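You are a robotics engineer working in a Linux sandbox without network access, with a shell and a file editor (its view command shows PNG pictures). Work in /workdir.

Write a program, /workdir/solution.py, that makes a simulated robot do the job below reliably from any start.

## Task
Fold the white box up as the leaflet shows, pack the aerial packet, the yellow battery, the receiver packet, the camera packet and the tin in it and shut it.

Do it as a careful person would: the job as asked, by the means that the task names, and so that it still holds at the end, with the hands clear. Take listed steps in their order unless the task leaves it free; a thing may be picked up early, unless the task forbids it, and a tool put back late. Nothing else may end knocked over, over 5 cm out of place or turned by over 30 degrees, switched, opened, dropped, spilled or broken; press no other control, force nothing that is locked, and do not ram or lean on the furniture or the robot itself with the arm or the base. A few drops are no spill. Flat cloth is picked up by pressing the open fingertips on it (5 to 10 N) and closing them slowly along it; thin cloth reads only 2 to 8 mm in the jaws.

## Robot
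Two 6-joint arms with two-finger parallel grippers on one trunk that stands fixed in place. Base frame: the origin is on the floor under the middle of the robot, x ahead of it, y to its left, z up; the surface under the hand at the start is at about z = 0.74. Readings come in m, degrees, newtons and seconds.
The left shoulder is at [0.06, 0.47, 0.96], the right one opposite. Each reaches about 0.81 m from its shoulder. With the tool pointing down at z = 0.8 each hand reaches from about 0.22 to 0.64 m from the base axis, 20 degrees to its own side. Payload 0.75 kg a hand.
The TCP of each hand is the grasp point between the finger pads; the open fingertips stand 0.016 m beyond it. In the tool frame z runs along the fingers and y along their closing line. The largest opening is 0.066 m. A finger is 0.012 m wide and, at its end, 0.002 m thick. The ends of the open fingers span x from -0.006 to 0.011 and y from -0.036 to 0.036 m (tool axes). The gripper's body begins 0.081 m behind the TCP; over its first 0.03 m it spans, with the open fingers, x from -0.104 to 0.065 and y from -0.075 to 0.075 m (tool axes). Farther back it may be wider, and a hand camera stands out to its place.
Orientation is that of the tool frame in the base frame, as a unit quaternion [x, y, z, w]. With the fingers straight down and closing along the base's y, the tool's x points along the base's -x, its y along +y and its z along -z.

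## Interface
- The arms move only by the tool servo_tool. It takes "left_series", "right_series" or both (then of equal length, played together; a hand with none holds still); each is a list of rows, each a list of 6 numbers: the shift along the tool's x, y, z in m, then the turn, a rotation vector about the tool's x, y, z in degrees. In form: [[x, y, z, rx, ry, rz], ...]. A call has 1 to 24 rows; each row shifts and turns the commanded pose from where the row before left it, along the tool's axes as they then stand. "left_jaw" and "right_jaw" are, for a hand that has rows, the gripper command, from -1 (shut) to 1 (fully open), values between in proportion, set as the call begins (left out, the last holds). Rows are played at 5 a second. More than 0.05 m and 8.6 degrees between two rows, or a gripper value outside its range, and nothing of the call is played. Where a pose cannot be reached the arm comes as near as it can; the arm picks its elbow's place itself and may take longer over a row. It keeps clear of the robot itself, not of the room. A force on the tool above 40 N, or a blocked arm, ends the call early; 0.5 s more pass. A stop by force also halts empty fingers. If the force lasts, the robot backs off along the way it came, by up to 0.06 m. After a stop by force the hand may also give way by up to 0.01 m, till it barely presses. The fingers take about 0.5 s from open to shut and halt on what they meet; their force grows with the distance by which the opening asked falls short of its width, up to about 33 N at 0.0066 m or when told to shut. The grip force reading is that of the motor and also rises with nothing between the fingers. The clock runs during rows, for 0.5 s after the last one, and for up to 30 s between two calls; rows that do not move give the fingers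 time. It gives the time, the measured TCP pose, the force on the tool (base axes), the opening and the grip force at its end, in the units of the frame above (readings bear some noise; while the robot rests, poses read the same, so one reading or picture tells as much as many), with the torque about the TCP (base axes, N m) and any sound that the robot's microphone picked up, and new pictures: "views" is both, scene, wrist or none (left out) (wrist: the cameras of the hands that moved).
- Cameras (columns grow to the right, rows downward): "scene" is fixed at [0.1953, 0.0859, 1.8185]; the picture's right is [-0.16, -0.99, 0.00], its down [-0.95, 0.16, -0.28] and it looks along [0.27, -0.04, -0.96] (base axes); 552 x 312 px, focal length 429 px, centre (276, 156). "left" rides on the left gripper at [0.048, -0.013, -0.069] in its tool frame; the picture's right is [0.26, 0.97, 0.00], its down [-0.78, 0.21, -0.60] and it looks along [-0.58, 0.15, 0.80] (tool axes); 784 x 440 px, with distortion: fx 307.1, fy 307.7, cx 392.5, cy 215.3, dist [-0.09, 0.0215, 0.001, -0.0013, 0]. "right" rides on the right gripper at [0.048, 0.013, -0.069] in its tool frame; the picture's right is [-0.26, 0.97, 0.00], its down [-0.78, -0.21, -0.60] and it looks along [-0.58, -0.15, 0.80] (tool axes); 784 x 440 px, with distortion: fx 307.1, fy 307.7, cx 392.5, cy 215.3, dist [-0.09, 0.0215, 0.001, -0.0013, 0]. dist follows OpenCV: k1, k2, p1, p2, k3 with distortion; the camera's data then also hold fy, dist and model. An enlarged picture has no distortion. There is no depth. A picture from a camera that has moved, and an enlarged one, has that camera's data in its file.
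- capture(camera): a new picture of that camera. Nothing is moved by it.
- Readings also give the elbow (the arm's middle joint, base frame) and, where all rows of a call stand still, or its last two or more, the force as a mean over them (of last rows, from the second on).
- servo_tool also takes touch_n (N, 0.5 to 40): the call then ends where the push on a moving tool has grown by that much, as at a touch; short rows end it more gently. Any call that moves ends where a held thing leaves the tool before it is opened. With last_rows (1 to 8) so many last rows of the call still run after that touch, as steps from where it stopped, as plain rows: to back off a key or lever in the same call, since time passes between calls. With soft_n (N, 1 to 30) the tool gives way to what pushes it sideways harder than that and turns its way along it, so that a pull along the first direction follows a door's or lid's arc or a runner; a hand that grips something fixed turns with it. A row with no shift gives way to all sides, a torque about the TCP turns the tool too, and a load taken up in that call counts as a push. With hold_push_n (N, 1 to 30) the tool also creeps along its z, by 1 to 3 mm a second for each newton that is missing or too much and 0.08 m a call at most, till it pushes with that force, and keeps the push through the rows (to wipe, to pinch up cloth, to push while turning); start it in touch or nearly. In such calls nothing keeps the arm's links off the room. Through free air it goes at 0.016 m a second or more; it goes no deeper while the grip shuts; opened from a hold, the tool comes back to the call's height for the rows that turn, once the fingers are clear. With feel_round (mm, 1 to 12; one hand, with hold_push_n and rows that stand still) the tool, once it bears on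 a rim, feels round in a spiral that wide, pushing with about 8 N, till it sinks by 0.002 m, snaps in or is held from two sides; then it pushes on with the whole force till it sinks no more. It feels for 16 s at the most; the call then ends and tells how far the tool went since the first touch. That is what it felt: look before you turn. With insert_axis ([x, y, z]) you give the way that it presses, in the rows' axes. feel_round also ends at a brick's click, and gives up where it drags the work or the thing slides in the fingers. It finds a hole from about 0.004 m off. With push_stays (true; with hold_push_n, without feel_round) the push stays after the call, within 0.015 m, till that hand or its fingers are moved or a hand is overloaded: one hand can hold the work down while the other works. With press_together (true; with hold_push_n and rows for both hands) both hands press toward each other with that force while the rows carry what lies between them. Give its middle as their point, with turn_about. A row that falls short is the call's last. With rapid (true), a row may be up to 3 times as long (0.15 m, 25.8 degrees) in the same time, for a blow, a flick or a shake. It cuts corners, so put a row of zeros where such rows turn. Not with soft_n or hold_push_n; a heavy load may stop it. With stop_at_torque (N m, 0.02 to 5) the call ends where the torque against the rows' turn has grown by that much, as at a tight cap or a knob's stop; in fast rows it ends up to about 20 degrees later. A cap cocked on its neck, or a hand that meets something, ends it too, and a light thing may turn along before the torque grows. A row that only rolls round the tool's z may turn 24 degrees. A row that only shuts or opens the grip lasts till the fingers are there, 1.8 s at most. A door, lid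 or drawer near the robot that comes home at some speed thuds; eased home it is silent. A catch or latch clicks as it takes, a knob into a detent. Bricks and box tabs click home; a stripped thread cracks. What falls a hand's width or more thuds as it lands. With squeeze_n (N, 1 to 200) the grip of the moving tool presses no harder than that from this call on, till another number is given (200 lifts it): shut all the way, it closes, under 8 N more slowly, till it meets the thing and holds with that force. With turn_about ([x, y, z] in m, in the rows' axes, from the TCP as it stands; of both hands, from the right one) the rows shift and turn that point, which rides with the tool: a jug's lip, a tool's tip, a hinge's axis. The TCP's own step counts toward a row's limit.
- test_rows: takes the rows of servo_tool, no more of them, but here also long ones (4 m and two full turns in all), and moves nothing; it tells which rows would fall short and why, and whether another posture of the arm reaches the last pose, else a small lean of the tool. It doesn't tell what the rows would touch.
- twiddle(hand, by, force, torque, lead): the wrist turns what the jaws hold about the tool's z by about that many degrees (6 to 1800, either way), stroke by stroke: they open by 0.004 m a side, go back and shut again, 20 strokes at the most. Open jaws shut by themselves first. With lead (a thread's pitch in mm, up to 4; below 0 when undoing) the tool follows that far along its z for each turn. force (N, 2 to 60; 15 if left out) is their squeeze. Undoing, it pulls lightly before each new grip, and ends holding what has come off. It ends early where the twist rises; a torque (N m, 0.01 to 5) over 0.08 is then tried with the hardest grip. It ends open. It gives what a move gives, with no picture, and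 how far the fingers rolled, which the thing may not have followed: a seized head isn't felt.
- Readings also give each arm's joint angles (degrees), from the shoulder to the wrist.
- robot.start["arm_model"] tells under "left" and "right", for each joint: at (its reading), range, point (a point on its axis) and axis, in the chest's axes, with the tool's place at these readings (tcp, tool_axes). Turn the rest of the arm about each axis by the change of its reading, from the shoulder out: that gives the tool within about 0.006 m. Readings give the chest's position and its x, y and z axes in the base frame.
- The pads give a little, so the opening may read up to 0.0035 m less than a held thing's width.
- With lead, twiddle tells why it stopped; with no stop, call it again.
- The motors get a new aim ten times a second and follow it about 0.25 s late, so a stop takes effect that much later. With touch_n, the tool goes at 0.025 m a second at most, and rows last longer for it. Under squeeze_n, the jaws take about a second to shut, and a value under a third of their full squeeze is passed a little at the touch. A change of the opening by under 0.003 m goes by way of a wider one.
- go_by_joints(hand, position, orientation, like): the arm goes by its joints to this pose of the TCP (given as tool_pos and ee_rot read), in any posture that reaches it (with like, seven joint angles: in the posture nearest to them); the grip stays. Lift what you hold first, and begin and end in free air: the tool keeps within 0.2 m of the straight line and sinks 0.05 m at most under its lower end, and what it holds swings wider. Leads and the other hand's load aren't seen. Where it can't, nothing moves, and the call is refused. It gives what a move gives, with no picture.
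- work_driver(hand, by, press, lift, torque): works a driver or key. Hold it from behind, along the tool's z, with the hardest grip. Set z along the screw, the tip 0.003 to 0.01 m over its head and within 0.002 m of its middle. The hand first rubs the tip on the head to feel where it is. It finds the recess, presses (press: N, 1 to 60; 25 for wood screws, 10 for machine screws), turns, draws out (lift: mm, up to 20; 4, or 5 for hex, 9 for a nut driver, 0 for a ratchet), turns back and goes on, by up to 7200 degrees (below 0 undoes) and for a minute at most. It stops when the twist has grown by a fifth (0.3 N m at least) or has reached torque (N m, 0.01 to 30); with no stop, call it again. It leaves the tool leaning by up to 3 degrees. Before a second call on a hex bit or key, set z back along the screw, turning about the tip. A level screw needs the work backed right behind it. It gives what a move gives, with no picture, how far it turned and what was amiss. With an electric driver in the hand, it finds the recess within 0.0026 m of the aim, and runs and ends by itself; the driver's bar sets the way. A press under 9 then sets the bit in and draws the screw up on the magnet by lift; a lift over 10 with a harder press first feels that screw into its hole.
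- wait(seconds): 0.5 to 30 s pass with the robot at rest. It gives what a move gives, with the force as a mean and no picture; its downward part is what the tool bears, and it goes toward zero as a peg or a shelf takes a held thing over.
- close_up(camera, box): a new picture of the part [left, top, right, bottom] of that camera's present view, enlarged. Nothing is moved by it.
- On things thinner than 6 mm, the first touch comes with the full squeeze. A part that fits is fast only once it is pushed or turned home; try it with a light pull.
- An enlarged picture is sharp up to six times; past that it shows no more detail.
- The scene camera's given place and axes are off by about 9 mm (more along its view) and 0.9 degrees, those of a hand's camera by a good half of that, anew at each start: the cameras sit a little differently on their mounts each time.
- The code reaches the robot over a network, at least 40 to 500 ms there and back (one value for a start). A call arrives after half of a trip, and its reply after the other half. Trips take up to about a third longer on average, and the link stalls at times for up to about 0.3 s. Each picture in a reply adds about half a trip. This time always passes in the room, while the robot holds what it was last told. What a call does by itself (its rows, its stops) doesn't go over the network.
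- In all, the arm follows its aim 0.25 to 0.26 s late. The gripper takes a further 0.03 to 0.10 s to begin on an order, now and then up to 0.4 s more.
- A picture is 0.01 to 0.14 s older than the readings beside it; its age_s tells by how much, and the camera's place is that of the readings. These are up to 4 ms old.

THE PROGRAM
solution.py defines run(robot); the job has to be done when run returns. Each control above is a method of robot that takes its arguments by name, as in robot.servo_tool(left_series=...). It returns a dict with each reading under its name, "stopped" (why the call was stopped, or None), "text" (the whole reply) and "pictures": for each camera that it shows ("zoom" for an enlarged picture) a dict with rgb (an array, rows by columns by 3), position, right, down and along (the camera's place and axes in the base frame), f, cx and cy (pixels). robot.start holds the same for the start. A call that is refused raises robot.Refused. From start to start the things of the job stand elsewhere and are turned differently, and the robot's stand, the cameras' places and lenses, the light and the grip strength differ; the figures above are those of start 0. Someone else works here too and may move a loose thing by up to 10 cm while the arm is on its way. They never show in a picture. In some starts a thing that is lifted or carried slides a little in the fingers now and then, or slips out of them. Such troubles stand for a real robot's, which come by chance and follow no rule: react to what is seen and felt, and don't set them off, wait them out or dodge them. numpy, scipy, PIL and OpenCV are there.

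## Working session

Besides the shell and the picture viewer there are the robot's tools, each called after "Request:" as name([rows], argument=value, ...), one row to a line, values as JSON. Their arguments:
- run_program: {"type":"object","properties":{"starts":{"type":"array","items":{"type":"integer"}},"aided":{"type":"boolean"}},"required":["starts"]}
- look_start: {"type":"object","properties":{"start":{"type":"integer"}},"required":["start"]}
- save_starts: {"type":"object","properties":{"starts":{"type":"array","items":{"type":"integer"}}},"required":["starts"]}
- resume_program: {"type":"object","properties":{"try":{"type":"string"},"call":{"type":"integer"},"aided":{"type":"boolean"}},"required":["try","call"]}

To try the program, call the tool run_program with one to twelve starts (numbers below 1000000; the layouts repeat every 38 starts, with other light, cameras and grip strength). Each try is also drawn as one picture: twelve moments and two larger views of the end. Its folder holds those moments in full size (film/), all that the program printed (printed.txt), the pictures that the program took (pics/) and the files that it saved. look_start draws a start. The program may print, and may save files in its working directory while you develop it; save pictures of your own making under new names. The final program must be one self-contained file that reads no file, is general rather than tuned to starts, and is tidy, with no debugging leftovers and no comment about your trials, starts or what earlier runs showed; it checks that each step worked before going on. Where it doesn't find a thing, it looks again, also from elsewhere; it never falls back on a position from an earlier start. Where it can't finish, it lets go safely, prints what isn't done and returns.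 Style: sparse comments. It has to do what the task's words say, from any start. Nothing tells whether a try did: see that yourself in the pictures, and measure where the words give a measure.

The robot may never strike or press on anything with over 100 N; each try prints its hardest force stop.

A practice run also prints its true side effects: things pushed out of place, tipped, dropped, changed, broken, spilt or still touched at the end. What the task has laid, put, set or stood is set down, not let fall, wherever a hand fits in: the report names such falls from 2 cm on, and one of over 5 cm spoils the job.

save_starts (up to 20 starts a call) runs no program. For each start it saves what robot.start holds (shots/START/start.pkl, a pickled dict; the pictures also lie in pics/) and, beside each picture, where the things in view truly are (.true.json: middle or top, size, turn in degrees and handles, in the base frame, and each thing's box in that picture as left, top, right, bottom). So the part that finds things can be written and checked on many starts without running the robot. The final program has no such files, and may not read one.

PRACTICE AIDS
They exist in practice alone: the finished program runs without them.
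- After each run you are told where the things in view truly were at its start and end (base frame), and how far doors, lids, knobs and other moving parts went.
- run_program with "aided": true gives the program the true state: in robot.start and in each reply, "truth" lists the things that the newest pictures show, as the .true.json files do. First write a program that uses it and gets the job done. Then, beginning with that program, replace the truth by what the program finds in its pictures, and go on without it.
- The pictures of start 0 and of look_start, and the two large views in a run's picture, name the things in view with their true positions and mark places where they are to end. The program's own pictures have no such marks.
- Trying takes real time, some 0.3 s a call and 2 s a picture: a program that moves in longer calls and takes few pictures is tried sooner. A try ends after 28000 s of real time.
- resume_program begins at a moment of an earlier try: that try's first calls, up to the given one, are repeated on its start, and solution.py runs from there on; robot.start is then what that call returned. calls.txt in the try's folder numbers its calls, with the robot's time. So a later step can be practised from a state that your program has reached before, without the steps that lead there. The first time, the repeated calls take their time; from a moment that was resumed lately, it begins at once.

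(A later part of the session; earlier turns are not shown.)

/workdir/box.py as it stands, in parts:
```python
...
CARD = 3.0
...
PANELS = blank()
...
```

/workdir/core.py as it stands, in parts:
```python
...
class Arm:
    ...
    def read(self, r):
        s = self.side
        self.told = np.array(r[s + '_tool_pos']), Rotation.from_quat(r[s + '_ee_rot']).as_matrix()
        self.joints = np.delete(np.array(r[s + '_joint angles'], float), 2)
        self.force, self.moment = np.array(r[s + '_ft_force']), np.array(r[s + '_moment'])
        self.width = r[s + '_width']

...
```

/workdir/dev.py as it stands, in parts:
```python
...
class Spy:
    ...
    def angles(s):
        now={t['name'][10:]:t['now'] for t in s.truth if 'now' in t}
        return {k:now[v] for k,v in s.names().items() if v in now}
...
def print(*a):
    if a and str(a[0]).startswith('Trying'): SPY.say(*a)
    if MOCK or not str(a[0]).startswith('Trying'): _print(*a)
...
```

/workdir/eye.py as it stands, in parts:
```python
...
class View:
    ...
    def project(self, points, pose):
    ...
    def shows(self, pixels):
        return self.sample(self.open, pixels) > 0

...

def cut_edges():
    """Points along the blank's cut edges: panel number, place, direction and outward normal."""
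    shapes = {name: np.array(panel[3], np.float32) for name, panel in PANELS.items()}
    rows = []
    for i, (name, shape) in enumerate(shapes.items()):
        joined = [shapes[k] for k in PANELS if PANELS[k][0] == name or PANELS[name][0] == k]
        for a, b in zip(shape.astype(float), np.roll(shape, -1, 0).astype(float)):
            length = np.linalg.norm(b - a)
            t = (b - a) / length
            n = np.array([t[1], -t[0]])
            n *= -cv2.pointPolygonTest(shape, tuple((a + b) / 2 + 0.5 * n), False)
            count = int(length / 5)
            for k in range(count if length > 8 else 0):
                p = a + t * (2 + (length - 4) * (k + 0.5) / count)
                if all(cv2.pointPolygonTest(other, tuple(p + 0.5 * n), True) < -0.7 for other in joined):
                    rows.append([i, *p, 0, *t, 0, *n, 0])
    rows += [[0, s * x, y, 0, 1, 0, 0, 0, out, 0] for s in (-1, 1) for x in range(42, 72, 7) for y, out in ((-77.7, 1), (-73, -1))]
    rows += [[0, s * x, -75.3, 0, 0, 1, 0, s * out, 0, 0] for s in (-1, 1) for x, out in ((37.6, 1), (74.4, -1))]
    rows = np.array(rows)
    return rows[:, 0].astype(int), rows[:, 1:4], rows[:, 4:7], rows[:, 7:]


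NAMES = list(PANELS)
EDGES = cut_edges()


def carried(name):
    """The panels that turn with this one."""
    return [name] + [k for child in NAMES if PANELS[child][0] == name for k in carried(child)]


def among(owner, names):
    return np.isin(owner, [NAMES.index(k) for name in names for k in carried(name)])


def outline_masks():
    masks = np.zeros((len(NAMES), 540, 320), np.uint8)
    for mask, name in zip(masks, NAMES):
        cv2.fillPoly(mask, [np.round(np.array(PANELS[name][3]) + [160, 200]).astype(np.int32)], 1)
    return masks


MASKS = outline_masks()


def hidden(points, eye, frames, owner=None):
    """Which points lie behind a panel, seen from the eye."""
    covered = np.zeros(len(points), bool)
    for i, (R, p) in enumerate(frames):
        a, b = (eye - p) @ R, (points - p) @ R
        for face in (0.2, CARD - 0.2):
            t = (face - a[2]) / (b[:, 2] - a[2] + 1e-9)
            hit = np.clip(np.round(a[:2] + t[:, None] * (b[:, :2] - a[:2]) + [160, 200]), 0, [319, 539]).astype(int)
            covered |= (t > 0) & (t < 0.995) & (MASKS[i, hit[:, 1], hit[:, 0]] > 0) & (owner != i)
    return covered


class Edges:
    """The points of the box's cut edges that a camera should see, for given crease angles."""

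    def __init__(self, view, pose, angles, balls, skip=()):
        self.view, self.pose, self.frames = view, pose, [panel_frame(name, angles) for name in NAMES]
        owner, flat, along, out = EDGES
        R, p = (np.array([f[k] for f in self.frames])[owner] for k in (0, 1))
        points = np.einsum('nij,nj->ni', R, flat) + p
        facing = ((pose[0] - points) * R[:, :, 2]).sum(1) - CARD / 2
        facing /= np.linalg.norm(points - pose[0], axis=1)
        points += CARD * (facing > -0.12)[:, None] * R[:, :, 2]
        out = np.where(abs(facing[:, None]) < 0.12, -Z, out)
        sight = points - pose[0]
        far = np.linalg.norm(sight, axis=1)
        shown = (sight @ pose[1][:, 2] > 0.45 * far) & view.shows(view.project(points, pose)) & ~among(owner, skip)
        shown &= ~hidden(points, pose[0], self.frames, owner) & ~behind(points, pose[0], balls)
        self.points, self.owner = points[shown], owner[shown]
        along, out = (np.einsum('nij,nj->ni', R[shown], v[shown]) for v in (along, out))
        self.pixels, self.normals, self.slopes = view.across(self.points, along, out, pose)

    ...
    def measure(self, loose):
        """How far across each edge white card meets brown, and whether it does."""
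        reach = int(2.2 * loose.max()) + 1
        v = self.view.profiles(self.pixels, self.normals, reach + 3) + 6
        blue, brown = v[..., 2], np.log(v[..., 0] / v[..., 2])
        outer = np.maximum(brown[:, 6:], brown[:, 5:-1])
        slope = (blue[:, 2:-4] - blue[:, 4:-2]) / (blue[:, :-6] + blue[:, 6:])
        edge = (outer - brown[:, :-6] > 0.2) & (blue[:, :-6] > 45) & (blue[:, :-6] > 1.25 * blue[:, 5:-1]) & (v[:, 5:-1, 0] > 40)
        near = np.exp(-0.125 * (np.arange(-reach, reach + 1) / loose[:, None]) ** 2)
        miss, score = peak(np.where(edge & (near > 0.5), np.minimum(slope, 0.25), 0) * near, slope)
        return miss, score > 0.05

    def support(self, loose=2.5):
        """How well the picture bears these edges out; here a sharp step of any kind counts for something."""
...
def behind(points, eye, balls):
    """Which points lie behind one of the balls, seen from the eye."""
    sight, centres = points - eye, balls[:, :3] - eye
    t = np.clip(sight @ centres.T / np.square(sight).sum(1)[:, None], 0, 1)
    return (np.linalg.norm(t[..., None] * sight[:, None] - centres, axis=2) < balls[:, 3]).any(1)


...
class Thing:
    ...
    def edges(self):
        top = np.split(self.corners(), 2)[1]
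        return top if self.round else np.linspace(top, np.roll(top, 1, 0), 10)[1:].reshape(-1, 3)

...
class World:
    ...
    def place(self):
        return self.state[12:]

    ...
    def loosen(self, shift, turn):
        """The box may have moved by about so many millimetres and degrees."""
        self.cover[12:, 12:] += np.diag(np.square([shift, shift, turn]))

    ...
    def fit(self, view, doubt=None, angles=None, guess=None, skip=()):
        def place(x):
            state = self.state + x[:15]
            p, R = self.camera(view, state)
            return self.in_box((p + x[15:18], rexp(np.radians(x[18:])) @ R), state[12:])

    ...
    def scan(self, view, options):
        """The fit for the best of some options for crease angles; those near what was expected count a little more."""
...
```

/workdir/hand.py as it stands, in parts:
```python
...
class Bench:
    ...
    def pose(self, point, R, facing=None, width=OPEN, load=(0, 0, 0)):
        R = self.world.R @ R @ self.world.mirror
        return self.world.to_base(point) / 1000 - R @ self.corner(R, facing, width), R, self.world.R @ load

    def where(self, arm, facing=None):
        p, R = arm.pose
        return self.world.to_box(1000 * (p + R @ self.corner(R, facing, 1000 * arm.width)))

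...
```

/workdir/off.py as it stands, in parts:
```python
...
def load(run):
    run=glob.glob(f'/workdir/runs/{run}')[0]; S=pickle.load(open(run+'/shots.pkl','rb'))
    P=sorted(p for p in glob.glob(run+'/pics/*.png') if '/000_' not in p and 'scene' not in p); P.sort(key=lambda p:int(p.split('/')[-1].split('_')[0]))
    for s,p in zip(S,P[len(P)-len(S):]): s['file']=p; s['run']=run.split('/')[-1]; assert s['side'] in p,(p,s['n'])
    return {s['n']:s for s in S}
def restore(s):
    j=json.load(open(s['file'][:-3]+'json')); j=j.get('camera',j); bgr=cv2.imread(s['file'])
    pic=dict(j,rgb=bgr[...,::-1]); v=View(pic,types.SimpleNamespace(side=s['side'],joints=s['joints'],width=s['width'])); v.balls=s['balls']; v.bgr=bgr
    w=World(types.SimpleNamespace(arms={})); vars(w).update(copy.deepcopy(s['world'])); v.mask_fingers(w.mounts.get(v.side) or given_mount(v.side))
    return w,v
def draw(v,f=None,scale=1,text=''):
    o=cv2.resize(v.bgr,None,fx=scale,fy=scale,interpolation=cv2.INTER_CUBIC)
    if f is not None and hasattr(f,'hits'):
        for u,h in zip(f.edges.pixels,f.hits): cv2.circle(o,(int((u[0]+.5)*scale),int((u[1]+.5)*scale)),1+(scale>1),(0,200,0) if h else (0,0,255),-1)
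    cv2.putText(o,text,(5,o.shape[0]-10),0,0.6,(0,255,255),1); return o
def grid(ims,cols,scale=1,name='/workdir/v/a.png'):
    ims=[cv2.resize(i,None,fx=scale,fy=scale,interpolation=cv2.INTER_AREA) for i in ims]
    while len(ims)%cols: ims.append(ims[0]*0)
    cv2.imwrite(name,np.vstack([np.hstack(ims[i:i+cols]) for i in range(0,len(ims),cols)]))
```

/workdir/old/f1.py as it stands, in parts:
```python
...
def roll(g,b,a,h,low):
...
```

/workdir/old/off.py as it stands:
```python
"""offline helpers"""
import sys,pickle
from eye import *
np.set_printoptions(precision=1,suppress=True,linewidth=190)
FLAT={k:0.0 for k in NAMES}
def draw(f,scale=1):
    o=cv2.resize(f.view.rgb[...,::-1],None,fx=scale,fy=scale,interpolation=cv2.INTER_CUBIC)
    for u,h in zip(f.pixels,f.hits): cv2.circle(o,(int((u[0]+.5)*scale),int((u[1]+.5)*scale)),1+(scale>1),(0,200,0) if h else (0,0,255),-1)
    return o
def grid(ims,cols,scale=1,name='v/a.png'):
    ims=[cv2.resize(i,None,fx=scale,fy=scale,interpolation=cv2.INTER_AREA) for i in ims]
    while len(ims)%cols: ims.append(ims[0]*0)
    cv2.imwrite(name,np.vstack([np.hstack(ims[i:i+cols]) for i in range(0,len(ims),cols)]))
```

```bash
cd /workdir && cat > t4.py <<'E'
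# offline: refit all tracked shots of runs; prints error of the camera-relative fit summary
from off import *
import re
rows=[]
for run in sys.argv[1:]:
    S=load(run)
    for n,s in S.items():
        if s['angles'].get('front',0)<45 and s['world']['angles']['front']<45: continue
        if s['caller'][-1]=='wide_view': continue
        w,v=restore(s); w.loosen(3,1)
        f=w.scan(v,s['options']) if 'options' in s else w.fit(v)
        pl=w.place+f.change[12:15] if hasattr(f,'change') else w.place*np.nan
        print(run,n,s['caller'][-2:],f'{f.share:.2f} {f.count}',pl-s['box'] if s['box'] is not None else '',' '.join(f"{k}={f.angles[k]:.0f}({s['angles'].get(k,np.nan):.0f})" for k in f.free))
        rows.append(draw(v,f,text=f'{run} {n}'))
grid(rows[-9:],3,0.66)
E
python3 t4.py 056_start9 > /tmp/before.txt
python3 - <<'E'
s=open('eye.py').read()
a=s.index("def cut_edges():"); b=s.index("def carried(name):")
s=s[:a]+'''NAMES = list(PANELS)


def cut_edges():
    """Points along the blank's cut edges: panel number (twice), place, direction and outward normal."""
    shapes = {name: np.array(panel[3], np.float32) for name, panel in PANELS.items()}
    rows = []
    for i, (name, shape) in enumerate(shapes.items()):
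        joined = [shapes[k] for k in PANELS if PANELS[k][0] == name or PANELS[name][0] == k]
        for a, b in zip(shape.astype(float), np.roll(shape, -1, 0).astype(float)):
            length = np.linalg.norm(b - a)
            t = (b - a) / length
            n = np.array([t[1], -t[0]])
            n *= -cv2.pointPolygonTest(shape, tuple((a + b) / 2 + 0.5 * n), False)
            count = int(length / 5)
            for k in range(count if length > 8 else 0):
                p = a + t * (2 + (length - 4) * (k + 0.5) / count)
                if all(cv2.pointPolygonTest(other, tuple(p + 0.5 * n), True) < -0.7 for other in joined):
                    rows.append([i, i, *p, 0, *t, 0, *n, 0])
    rows += [[0, 0, s * x, y, 0, 1, 0, 0, 0, out, 0] for s in (-1, 1) for x in range(42, 72, 7) for y, out in ((-77.7, 1), (-73, -1))]
    return rows + [[0, 0, s * x, -75.3, 0, 0, 1, 0, s * out, 0, 0] for s in (-1, 1) for x, out in ((37.6, 1), (74.4, -1))]


def crease_edges():
    """The same for either side of each crease, with the number of the panel beyond it in second place."""
    rows = []
    for i, (parent, crease, out, outline) in list(enumerate(PANELS.values()))[1:]:
        along, corners = np.cross(Z, out), np.c_[outline, np.zeros(len(outline))] - [*crease, 0]
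        span = corners[corners @ out < 1] @ along
        for t in np.arange(span.min() + 4, span.max() - 3, 7):
            for pair, way in (((i, NAMES.index(parent)), -out), ((NAMES.index(parent), i), out)):
                rows.append([*pair, *([*crease, 0] + t * along + 0.5 * way), *along, *way])
    return rows


EDGES = np.array(cut_edges() + crease_edges())


'''+s[b:]
s=s.replace('''def hidden(points, eye, frames, owner=None):
    """Which points lie behind a panel, seen from the eye."""''','''def hidden(points, eye, frames, owners=None):
    """Which points lie behind a panel other than their owners, seen from the eye."""''')
s=s.replace("& (owner != i)\n","& (owners is None or (owners != i).all(1))\n")
a=s.index("        owner, flat, along, out = EDGES"); b=s.index("        self.points, self.owner = points[shown]")
s=s[:a]+'''        owners, (flat, along, out) = EDGES[:, :2].astype(int), np.split(EDGES[:, 2:], 3, axis=1)
        owner, beyond = owners.T
        turns, shifts = (np.array([f[k] for f in self.frames]) for k in (0, 1))
        R = turns[owner]
        points = np.einsum('nij,nj->ni', R, flat) + shifts[owner]
        far = np.linalg.norm(points - pose[0], axis=1)
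        facing, next_facing = ((((pose[0] - points) * turns[k, :, 2]).sum(1) - CARD / 2) / far for k in (owner, beyond))
        points += CARD * (facing > -0.12)[:, None] * R[:, :, 2]
        out = np.where(abs(facing[:, None]) < 0.12, -Z, out)
        shown = ((points - pose[0]) @ pose[1][:, 2] > 0.45 * far) & view.shows(view.project(points, pose)) & ~among(owner, skip)
        shown &= (owner == beyond) | (facing < -0.15) & (next_facing > 0.03)
        shown[shown] = ~hidden(points[shown], pose[0], self.frames, owners[shown]) & ~behind(points[shown], pose[0], balls)
'''+s[b:]
s=s.replace('"""The points of the box\'s cut edges that a camera should see, for given crease angles."""','"""The points of the box\'s cut edges and outline that a camera should see, for given crease angles."""')
open('eye.py','w').write(s)
E
python3 t4.py 056_start9 > /tmp/after.txt; paste -d'\n' /tmp/before.txt /tmp/after.txt | cut -c12-140
```

```text
337 ['survey', 'top_view'] 0.68 143 [-0.5 -5.8 -0.4] front=-1(0) rim=24(24) inner=0(nan)
337 ['survey', 'top_view'] 0.67 148 [-0.5 -5.8 -0.4] front=-1(0) rim=24(24) inner=0(nan)
376 ['survey', 'top_view'] 0.55 80 [-0.6 -7.1 -0.4] front=93(90) rim=80(80) inner=100(100)
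376 ['survey', 'top_view'] 0.46 92 [-0.3 -5.2 -0.5] front=91(90) rim=80(80) inner=100(100)
391 ['fold', 'look'] 0.57 69 [ 0.5 -5.3 -0.8] far wing=-1(0)
391 ['fold', 'look'] 0.52 69 [ 0.5 -5.3 -0.8] far wing=-1(0)
408 ['fold', 'look'] 0.53 63 [-0.4 -6.4 -0.8] far wing=3(4)
408 ['fold', 'look'] 0.48 63 [-0.4 -6.4 -0.8] far wing=3(4)
428 ['survey', 'top_view'] 0.55 89 [ 0.5 -5.9  0.1] far wing=93(94)
428 ['survey', 'top_view'] 0.61 116 [ 0.3 -6.   0.1] far wing=93(94)
447 ['slide', 'top_view'] 0.67 132 [-1.2 -3.5  0. ] 
447 ['slide', 'top_view'] 0.57 144 [-1.2 -4.2  0. ] 
458 ['fold', 'look'] 0.50 56 [ 1.7 -2.9  0.3] near wing=1(0)
458 ['fold', 'look'] 0.52 62 [ 1.5 -2.7  0.3] near wing=-0(0)
475 ['fold', 'look'] 0.51 56 [ 2.6 -2.7 -0. ] near wing=3(2)
475 ['fold', 'look'] 0.53 61 [ 2.4 -2.4 -0.1] near wing=2(2)
492 ['fold', 'look'] 0.44 48 [ 2.5 -3.   0.5] near wing=8(8)
492 ['fold', 'look'] 0.51 59 [ 2.3 -2.6  0.5] near wing=8(8)
513 ['survey', 'top_view'] 0.74 85 [ 1.3 -4.6 -0. ] near wing=90(91)
513 ['survey', 'top_view'] 0.74 98 [ 1.3 -5.   0.1] near wing=90(91)
527 ['fold', 'look'] 0.80 39 [ 1.7 -5.8 -0.2] flap=1(0)
527 ['fold', 'look'] 0.80 39 [ 1.7 -5.8 -0.2] flap=1(0)
547 ['fold', 'look'] 0.78 39 [ 2.6 -5.3 -0.3] flap=7(7)
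547 ['fold', 'look'] 0.78 39 [ 2.6 -5.3 -0.3] flap=7(7)
566 ['survey', 'top_view'] 0.67 126 [ 1.3 -4.6 -0.6] flap=52(52)
566 ['survey', 'top_view'] 0.67 142 [ 1.5 -4.8 -0.6] flap=52(52)
574 ['transfer', 'close_look'] 0.40 4 [ 0.3 -6.4  0.4] 
574 ['transfer', 'close_look'] 0.40 4 [ 0.3 -6.4  0.4] 
593 ['transfer', 'close_look'] 0.39 37 [-1.3 -4.4  0.1] 
593 ['transfer', 'close_look'] 0.51 59 [-1.7 -5.   0. ] 
599 ['transfer', 'close_look'] 0.00 0 [nan nan nan] 
599 ['transfer', 'close_look'] 0.00 0 [nan nan nan] 
620 ['transfer', 'close_look'] 0.72 110 [-0.  -5.5  0.2] 
620 ['transfer', 'close_look'] 0.64 110 [-0.  -5.5  0.2] 
625 ['transfer', 'close_look'] 0.00 0 [nan nan nan] 
625 ['transfer', 'close_look'] 0.00 0 [nan nan nan] 
645 ['transfer', 'close_look'] 0.54 37 [-2.1 -4.  -0. ] 
645 ['transfer', 'close_look'] 0.54 49 [-2.2 -3.8 -0.4] 
649 ['transfer', 'close_look'] 0.40 42 [ 1.3 -4.  -0.2] 
649 ['transfer', 'close_look'] 0.35 46 [ 1.2 -4.  -0.2] 
670 ['transfer', 'close_look'] 0.41 55 [-1.5 -4.   0.3] 
670 ['transfer', 'close_look'] 0.48 80 [-2.1 -5.2  0.3] 
675 ['transfer', 'close_look'] 0.00 0 [nan nan nan] 
675 ['transfer', 'close_look'] 0.00 0 [-1.4 -4.   0.3] 
695 ['transfer', 'close_look'] 0.68 103 [-1.1 -3.4 -0.3] 
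695 ['transfer', 'close_look'] 0.68 103 [-1.1 -3.4 -0.3] 
698 ['pack', 'top_view'] 0.65 129 [-1.  -4.6 -0.5] 
698 ['pack', 'top_view'] 0.66 136 [-0.9 -3.6 -0.5] 
714 ['survey', 'top_view'] 0.68 125 [-0.7 -4.9 -0.5] 
714 ['survey', 'top_view'] 0.68 126 [-0.6 -3.8 -0.5] 
723 ['lift', 'look'] 0.91 50 [ 0.9 -3.3 -0.3] 
723 ['lift', 'look'] 0.91 50 [ 0.9 -3.3 -0.3] 
752 ['shut', 'look'] 0.52 53 [-1.3 -0.7 -0.2] back=27(27) lid=37(36)
752 ['shut', 'look'] 0.47 62 [-1.6 -2.6 -0.1] back=27(27) lid=37(36)
780 ['survey', 'top_view'] 0.22 18 [-4.8 -5.5 -0.9] back=90(nan) lid=90(95)
780 ['survey', 'top_view'] 0.28 39 [-2.3 -3.3  0. ] back=88(nan) lid=90(95)
792 ['survey', 'top_view'] 0.58 41 [ -3.6 -17.3  -0.2] back=77(nan) lid=95(95)
792 ['survey', 'top_view'] 0.38 72 [ -0.7 -16.8  -0.2] back=85(nan) lid=98(95)
```

View /workdir/v/a.png

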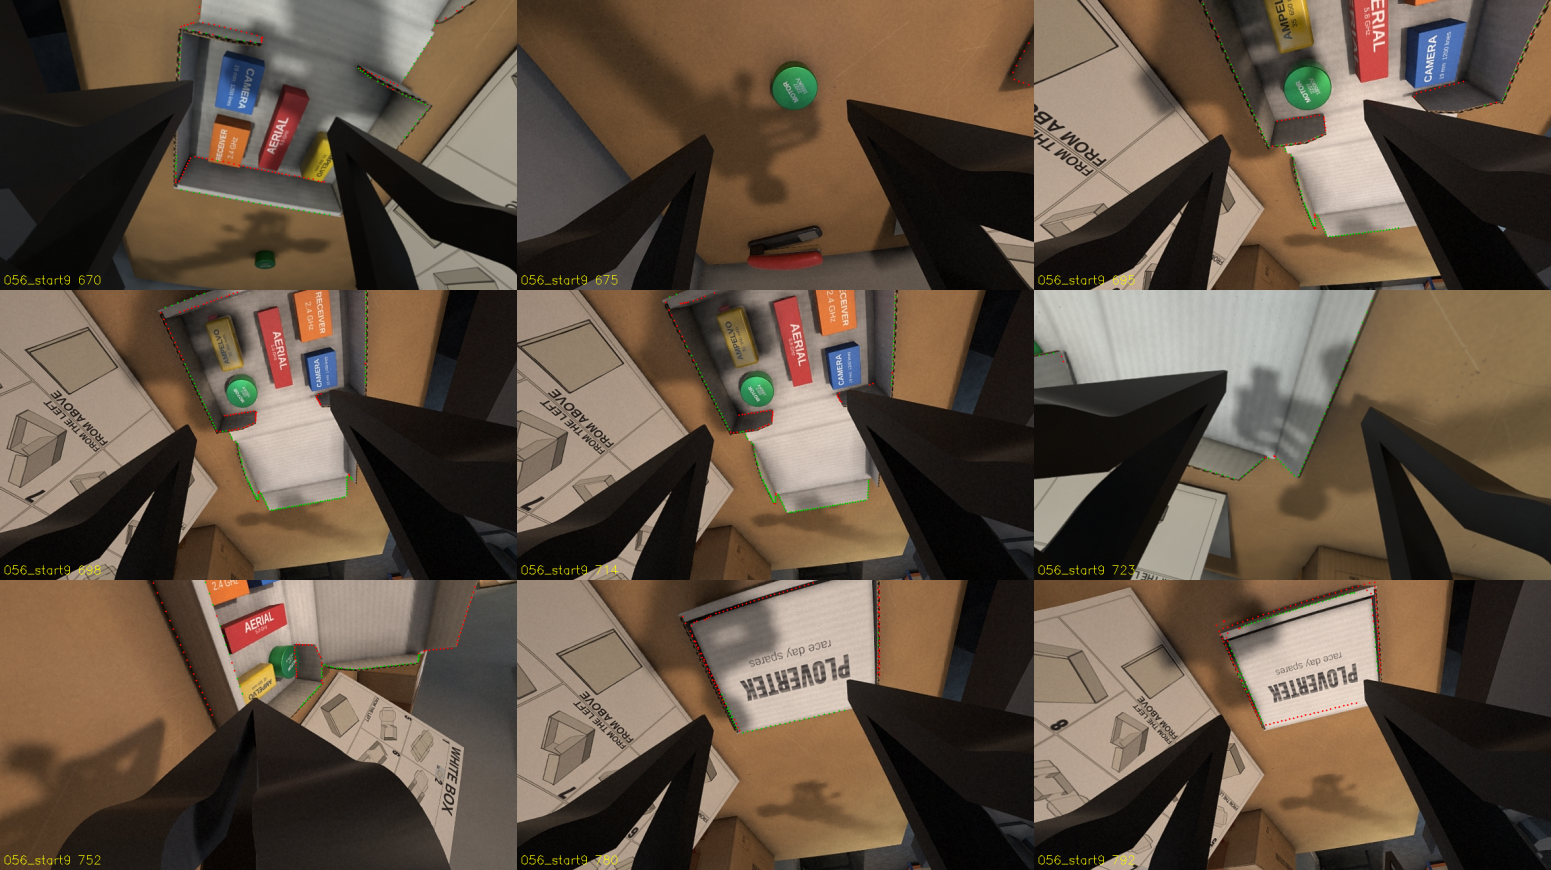

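```bash
cd /workdir && cat > t5.py <<'E'
# offline statistics of scans over runs: python3 t5.py RUN...
from off import *
import collections, multiprocessing
def short(k): return ''.join(w[0] for w in k.split()).upper() if ' ' in k else k
def job(run):
    S=load(run); out=[]
    for n,s in S.items():
        if 'options' not in s: continue
        w,v=restore(s); sv='survey' in s['caller']; w.loosen(*((1,.3) if sv else (1,.3)))
        f=w.scan(v,s['options']); T=s['angles']
        out.append((run,n,sv,f.share,f.count,{k:(f.angles[k],T[k]) for k in s['options'][0] if k in T}))
    return out
if __name__=='__main__':
    runs=[r.split('/')[-1] for a in sys.argv[1:] if a[0]!='-' for r in sorted(glob.glob('runs/'+a))]
    R=sum(multiprocessing.Pool(2).map(job,runs),[]); E=collections.defaultdict(list); Sh=collections.defaultdict(list)
    for run,n,sv,share,count,A in R:
        for k,(a,t) in A.items():
            key=(k.split()[-1],'survey' if sv else 'look'); E[key].append(a-t); Sh[key].append(share)
        if share<0.36 or any(abs(a-t)>(5 if sv else 2) for a,t in A.values()):
            if '-q' not in sys.argv: print(run,n,f'{share:.2f} {count}',' '.join(f'{short(k)}={a:.0f}({t:.0f})' for k,(a,t) in A.items()))
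    for k in sorted(E): e=np.array(E[k]); print(k,len(e),f'med {np.median(e):.1f} mad {np.median(abs(e-np.median(e))):.1f} p90 {np.percentile(abs(e),90):.1f} share {np.median(Sh[k]):.2f} min {min(Sh[k]):.2f}')
E
export OMP_NUM_THREADS=1 OPENBLAS_NUM_THREADS=1; time python3 t5.py '056*' 
python3 - <<'E'
s=open('eye.py').read()
s=s.replace("""        edge = (outer - brown[:, :-6] > 0.2) & (blue[:, :-6] > 45) & (blue[:, :-6] > 1.25 * blue[:, 5:-1]) & (v[:, 5:-1, 0] > 40)
""","""        edge = (outer - brown[:, :-6] > 0.2) & (blue[:, :-6] > 45) & (blue[:, :-6] > 1.25 * blue[:, 5:-1]) & (v[:, 5:-1, 0] > 40)
        edge |= (self.points[:, 2:] > 30) & (blue[:, :-6] > 80) & (blue[:, :-6] > 2.2 * blue[:, 4:-2])
""")
s=s.replace('"""How far across each edge white card meets brown, and whether it does."""','"""How far across each edge white card meets brown or, on top of the box, a dark gap; and whether it does."""')
open('eye.py','w').write(s)
E
python3 t5.py '056*'
```

```text
056_start13 414 0.56 102 front=54(52) rim=42(34) inner=61(70)
056_start13 452 0.60 108 front=55(52) rim=43(34) inner=61(71)
056_start13 490 0.56 101 front=54(52) rim=43(34) inner=61(71)
056_start13 530 0.55 99 front=54(52) rim=44(34) inner=62(72)
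056_start20 427 0.44 104 NS=94(94) NBE=90(150)
056_start20 472 0.92 46 front=0(1) rim=1(-1) inner=-2(-1)
056_start20 487 0.94 46 front=-0(1) rim=2(-1) inner=-1(-0)
056_start20 504 0.92 45 front=2(1) rim=14(17) inner=1(-1)
056_start20 539 0.47 78 front=55(52) rim=47(33) inner=41(71)
056_start20 581 0.50 113 front=66(52) rim=45(12) inner=51(72)
056_start20 647 0.72 169 front=49(52) rim=51(0) inner=20(72)
056_start20 688 0.55 104 front=55(52) rim=44(33) inner=62(73)
056_start24 417 0.52 92 front=56(52) inner=40(70)
056_start24 479 0.45 115 front=72(52) rim=46(17) inner=39(72)
056_start24 531 0.57 115 front=54(52) rim=44(34) inner=62(72)
056_start31 557 0.54 103 front=55(52) rim=42(34) inner=60(70)
056_start31 595 0.58 108 front=54(52) rim=43(34) inner=61(71)
056_start31 634 0.58 108 front=54(52) rim=44(34) inner=62(71)
056_start31 677 0.56 125 front=66(52) rim=42(19) inner=48(71)
056_start4 111 0.23 44 FS=64(0)
056_start4 421 0.29 66 front=48(90) rim=45(79) inner=15(100)
056_start4 451 0.48 63 FW=-1(4)
056_start4 466 0.50 64 FW=5(9)
056_start9 376 0.35 80 front=48(90) rim=45(80) inner=15(100)
056_start9 752 0.46 61 back=25(27) lid=41(36)
056_start9 780 0.30 43 lid=91(95)
('back', 'look') 1 med -2.0 mad 0.0 p90 2.0 share 0.46 min 0.46
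('ear', 'survey') 24 med -0.3 mad 0.2 p90 0.8 share 0.62 min 0.44
('flap', 'look') 6 med 0.1 mad 0.0 p90 0.3 share 0.96 min 0.78
('flap', 'survey') 2 med -0.3 mad 0.2 p90 0.5 share 0.69 min 0.67
('front', 'look') 17 med 0.2 mad 0.2 p90 0.6 share 0.96 min 0.81
('front', 'survey') 19 med 2.2 mad 1.0 p90 24.0 share 0.56 min 0.29
('inner', 'look') 17 med 0.1 mad 0.2 p90 1.4 share 0.96 min 0.81
('inner', 'survey') 17 med -11.5 mad 2.1 p90 64.6 share 0.55 min 0.29
('lid', 'look') 1 med 5.6 mad 0.0 p90 5.6 share 0.46 min 0.46
('lid', 'survey') 2 med -0.4 mad 3.7 p90 4.0 share 0.34 min 0.30
('rim', 'look') 17 med -0.1 mad 0.2 p90 2.2 share 0.96 min 0.81
('rim', 'survey') 17 med 9.3 mad 1.3 p90 34.4 share 0.56 min 0.29
('side', 'look') 33 med 0.2 mad 0.2 p90 0.5 share 0.91 min 0.80
('side', 'survey') 38 med -0.5 mad 0.2 p90 0.9 share 0.66 min 0.23
('wing', 'look') 10 med -0.2 mad 0.7 p90 3.8 share 0.52 min 0.48
('wing', 'survey') 4 med -0.4 mad 0.6 p90 1.3 share 0.68 min 0.61
056_start13 414 0.56 102 front=54(52) rim=42(34) inner=61(70)
056_start13 452 0.60 108 front=55(52) rim=43(34) inner=61(71)
056_start13 490 0.56 101 front=54(52) rim=43(34) inner=61(71)
056_start13 530 0.55 98 front=54(52) rim=43(34) inner=62(72)
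056_start20 427 0.44 104 NS=94(94) NBE=90(150)
056_start20 472 0.92 46 front=0(1) rim=1(-1) inner=-2(-1)
056_start20 487 0.94 46 front=-0(1) rim=2(-1) inner=-1(-0)
056_start20 504 0.92 45 front=2(1) rim=14(17) inner=1(-1)
056_start20 539 0.48 79 front=55(52) rim=47(33) inner=41(71)
056_start20 581 0.50 113 front=66(52) rim=45(12) inner=51(72)
056_start20 647 0.72 169 front=49(52) rim=51(0) inner=20(72)
056_start20 688 0.55 104 front=55(52) rim=43(33) inner=62(73)
056_start24 417 0.53 96 front=55(52) inner=50(70)
056_start24 479 0.45 115 front=72(52) rim=46(17) inner=39(72)
056_start24 531 0.58 116 front=53(52) rim=44(34) inner=63(72)
056_start31 557 0.55 104 front=55(52) rim=42(34) inner=61(70)
056_start31 595 0.58 109 front=54(52) rim=43(34) inner=62(71)
056_start31 634 0.58 107 front=54(52) rim=43(34) inner=62(71)
056_start31 677 0.56 125 front=66(52) rim=42(19) inner=48(71)
056_start4 111 0.23 44 FS=64(0)
056_start4 421 0.29 66 front=48(90) rim=45(79) inner=15(100)
056_start4 451 0.48 63 FW=-1(4)
056_start4 466 0.50 64 FW=5(9)
056_start9 376 0.35 80 front=48(90) rim=45(80) inner=15(100)
056_start9 752 0.46 61 back=25(27) lid=41(36)
('back', 'look') 1 med -2.0 mad 0.0 p90 2.0 share 0.46 min 0.46
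('ear', 'survey') 24 med -0.3 mad 0.2 p90 0.8 share 0.62 min 0.44
('flap', 'look') 6 med 0.1 mad 0.0 p90 0.3 share 0.96 min 0.78
('flap', 'survey') 2 med -0.3 mad 0.2 p90 0.5 share 0.69 min 0.67
('front', 'look') 17 med 0.2 mad 0.2 p90 0.6 share 0.96 min 0.81
('front', 'survey') 19 med 2.1 mad 1.0 p90 24.0 share 0.56 min 0.29
('inner', 'look') 17 med 0.1 mad 0.2 p90 1.4 share 0.96 min 0.81
('inner', 'survey') 17 med -11.4 mad 2.1 p90 64.6 share 0.55 min 0.29
('lid', 'look') 1 med 5.6 mad 0.0 p90 5.6 share 0.46 min 0.46
('lid', 'survey') 2 med -0.3 mad 0.9 p90 1.1 share 0.40 min 0.40
('rim', 'look') 17 med -0.1 mad 0.2 p90 2.2 share 0.96 min 0.81
('rim', 'survey') 17 med 9.1 mad 1.5 p90 34.4 share 0.56 min 0.29
('side', 'look') 33 med 0.2 mad 0.2 p90 0.5 share 0.91 min 0.80
('side', 'survey') 38 med -0.5 mad 0.2 p90 0.9 share 0.66 min 0.23
('wing', 'look') 10 med -0.2 mad 0.8 p90 3.8 share 0.52 min 0.48
('wing', 'survey') 4 med -0.4 mad 0.6 p90 1.3 share 0.68 min 0.61
real	0m59.973s
user	1m46.255s
sys	0m0.438s
```

```bash
cd /workdir && cat > t6.py <<'E'
# draw scans: t6.py RUN:N ...  (add t to draw the true angles' fit)
from off import *
ims=[]; C={}
for a in sys.argv[1:]:
    run,n=a.split(':'); true=n.endswith('t'); n=int(n.strip('t')); S=C.setdefault(run,None) or load(run); C[run]=S; s=S[n]
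    w,v=restore(s); w.loosen(1,.3); names=list(s['options'][0]) if 'options' in s else []
    f=w.fit(v,dict.fromkeys(names,1),s['angles']) if true or not names else w.scan(v,s['options'])
    ims.append(draw(v,f,text=f'{a} {f.share:.2f} sup {f.edges.support(1.5):.0f} '+' '.join(f"{k[:9]}={f.angles[k]:.0f}({s['angles'].get(k,np.nan):.0f})" for k in names)))
grid(ims,2,1)
E
python3 t6.py 056_start4:421 056_start4:421t 056_start9:376 056_start9:376t 056_start4:451 056_start4:451t
```

```text
(no output)
```

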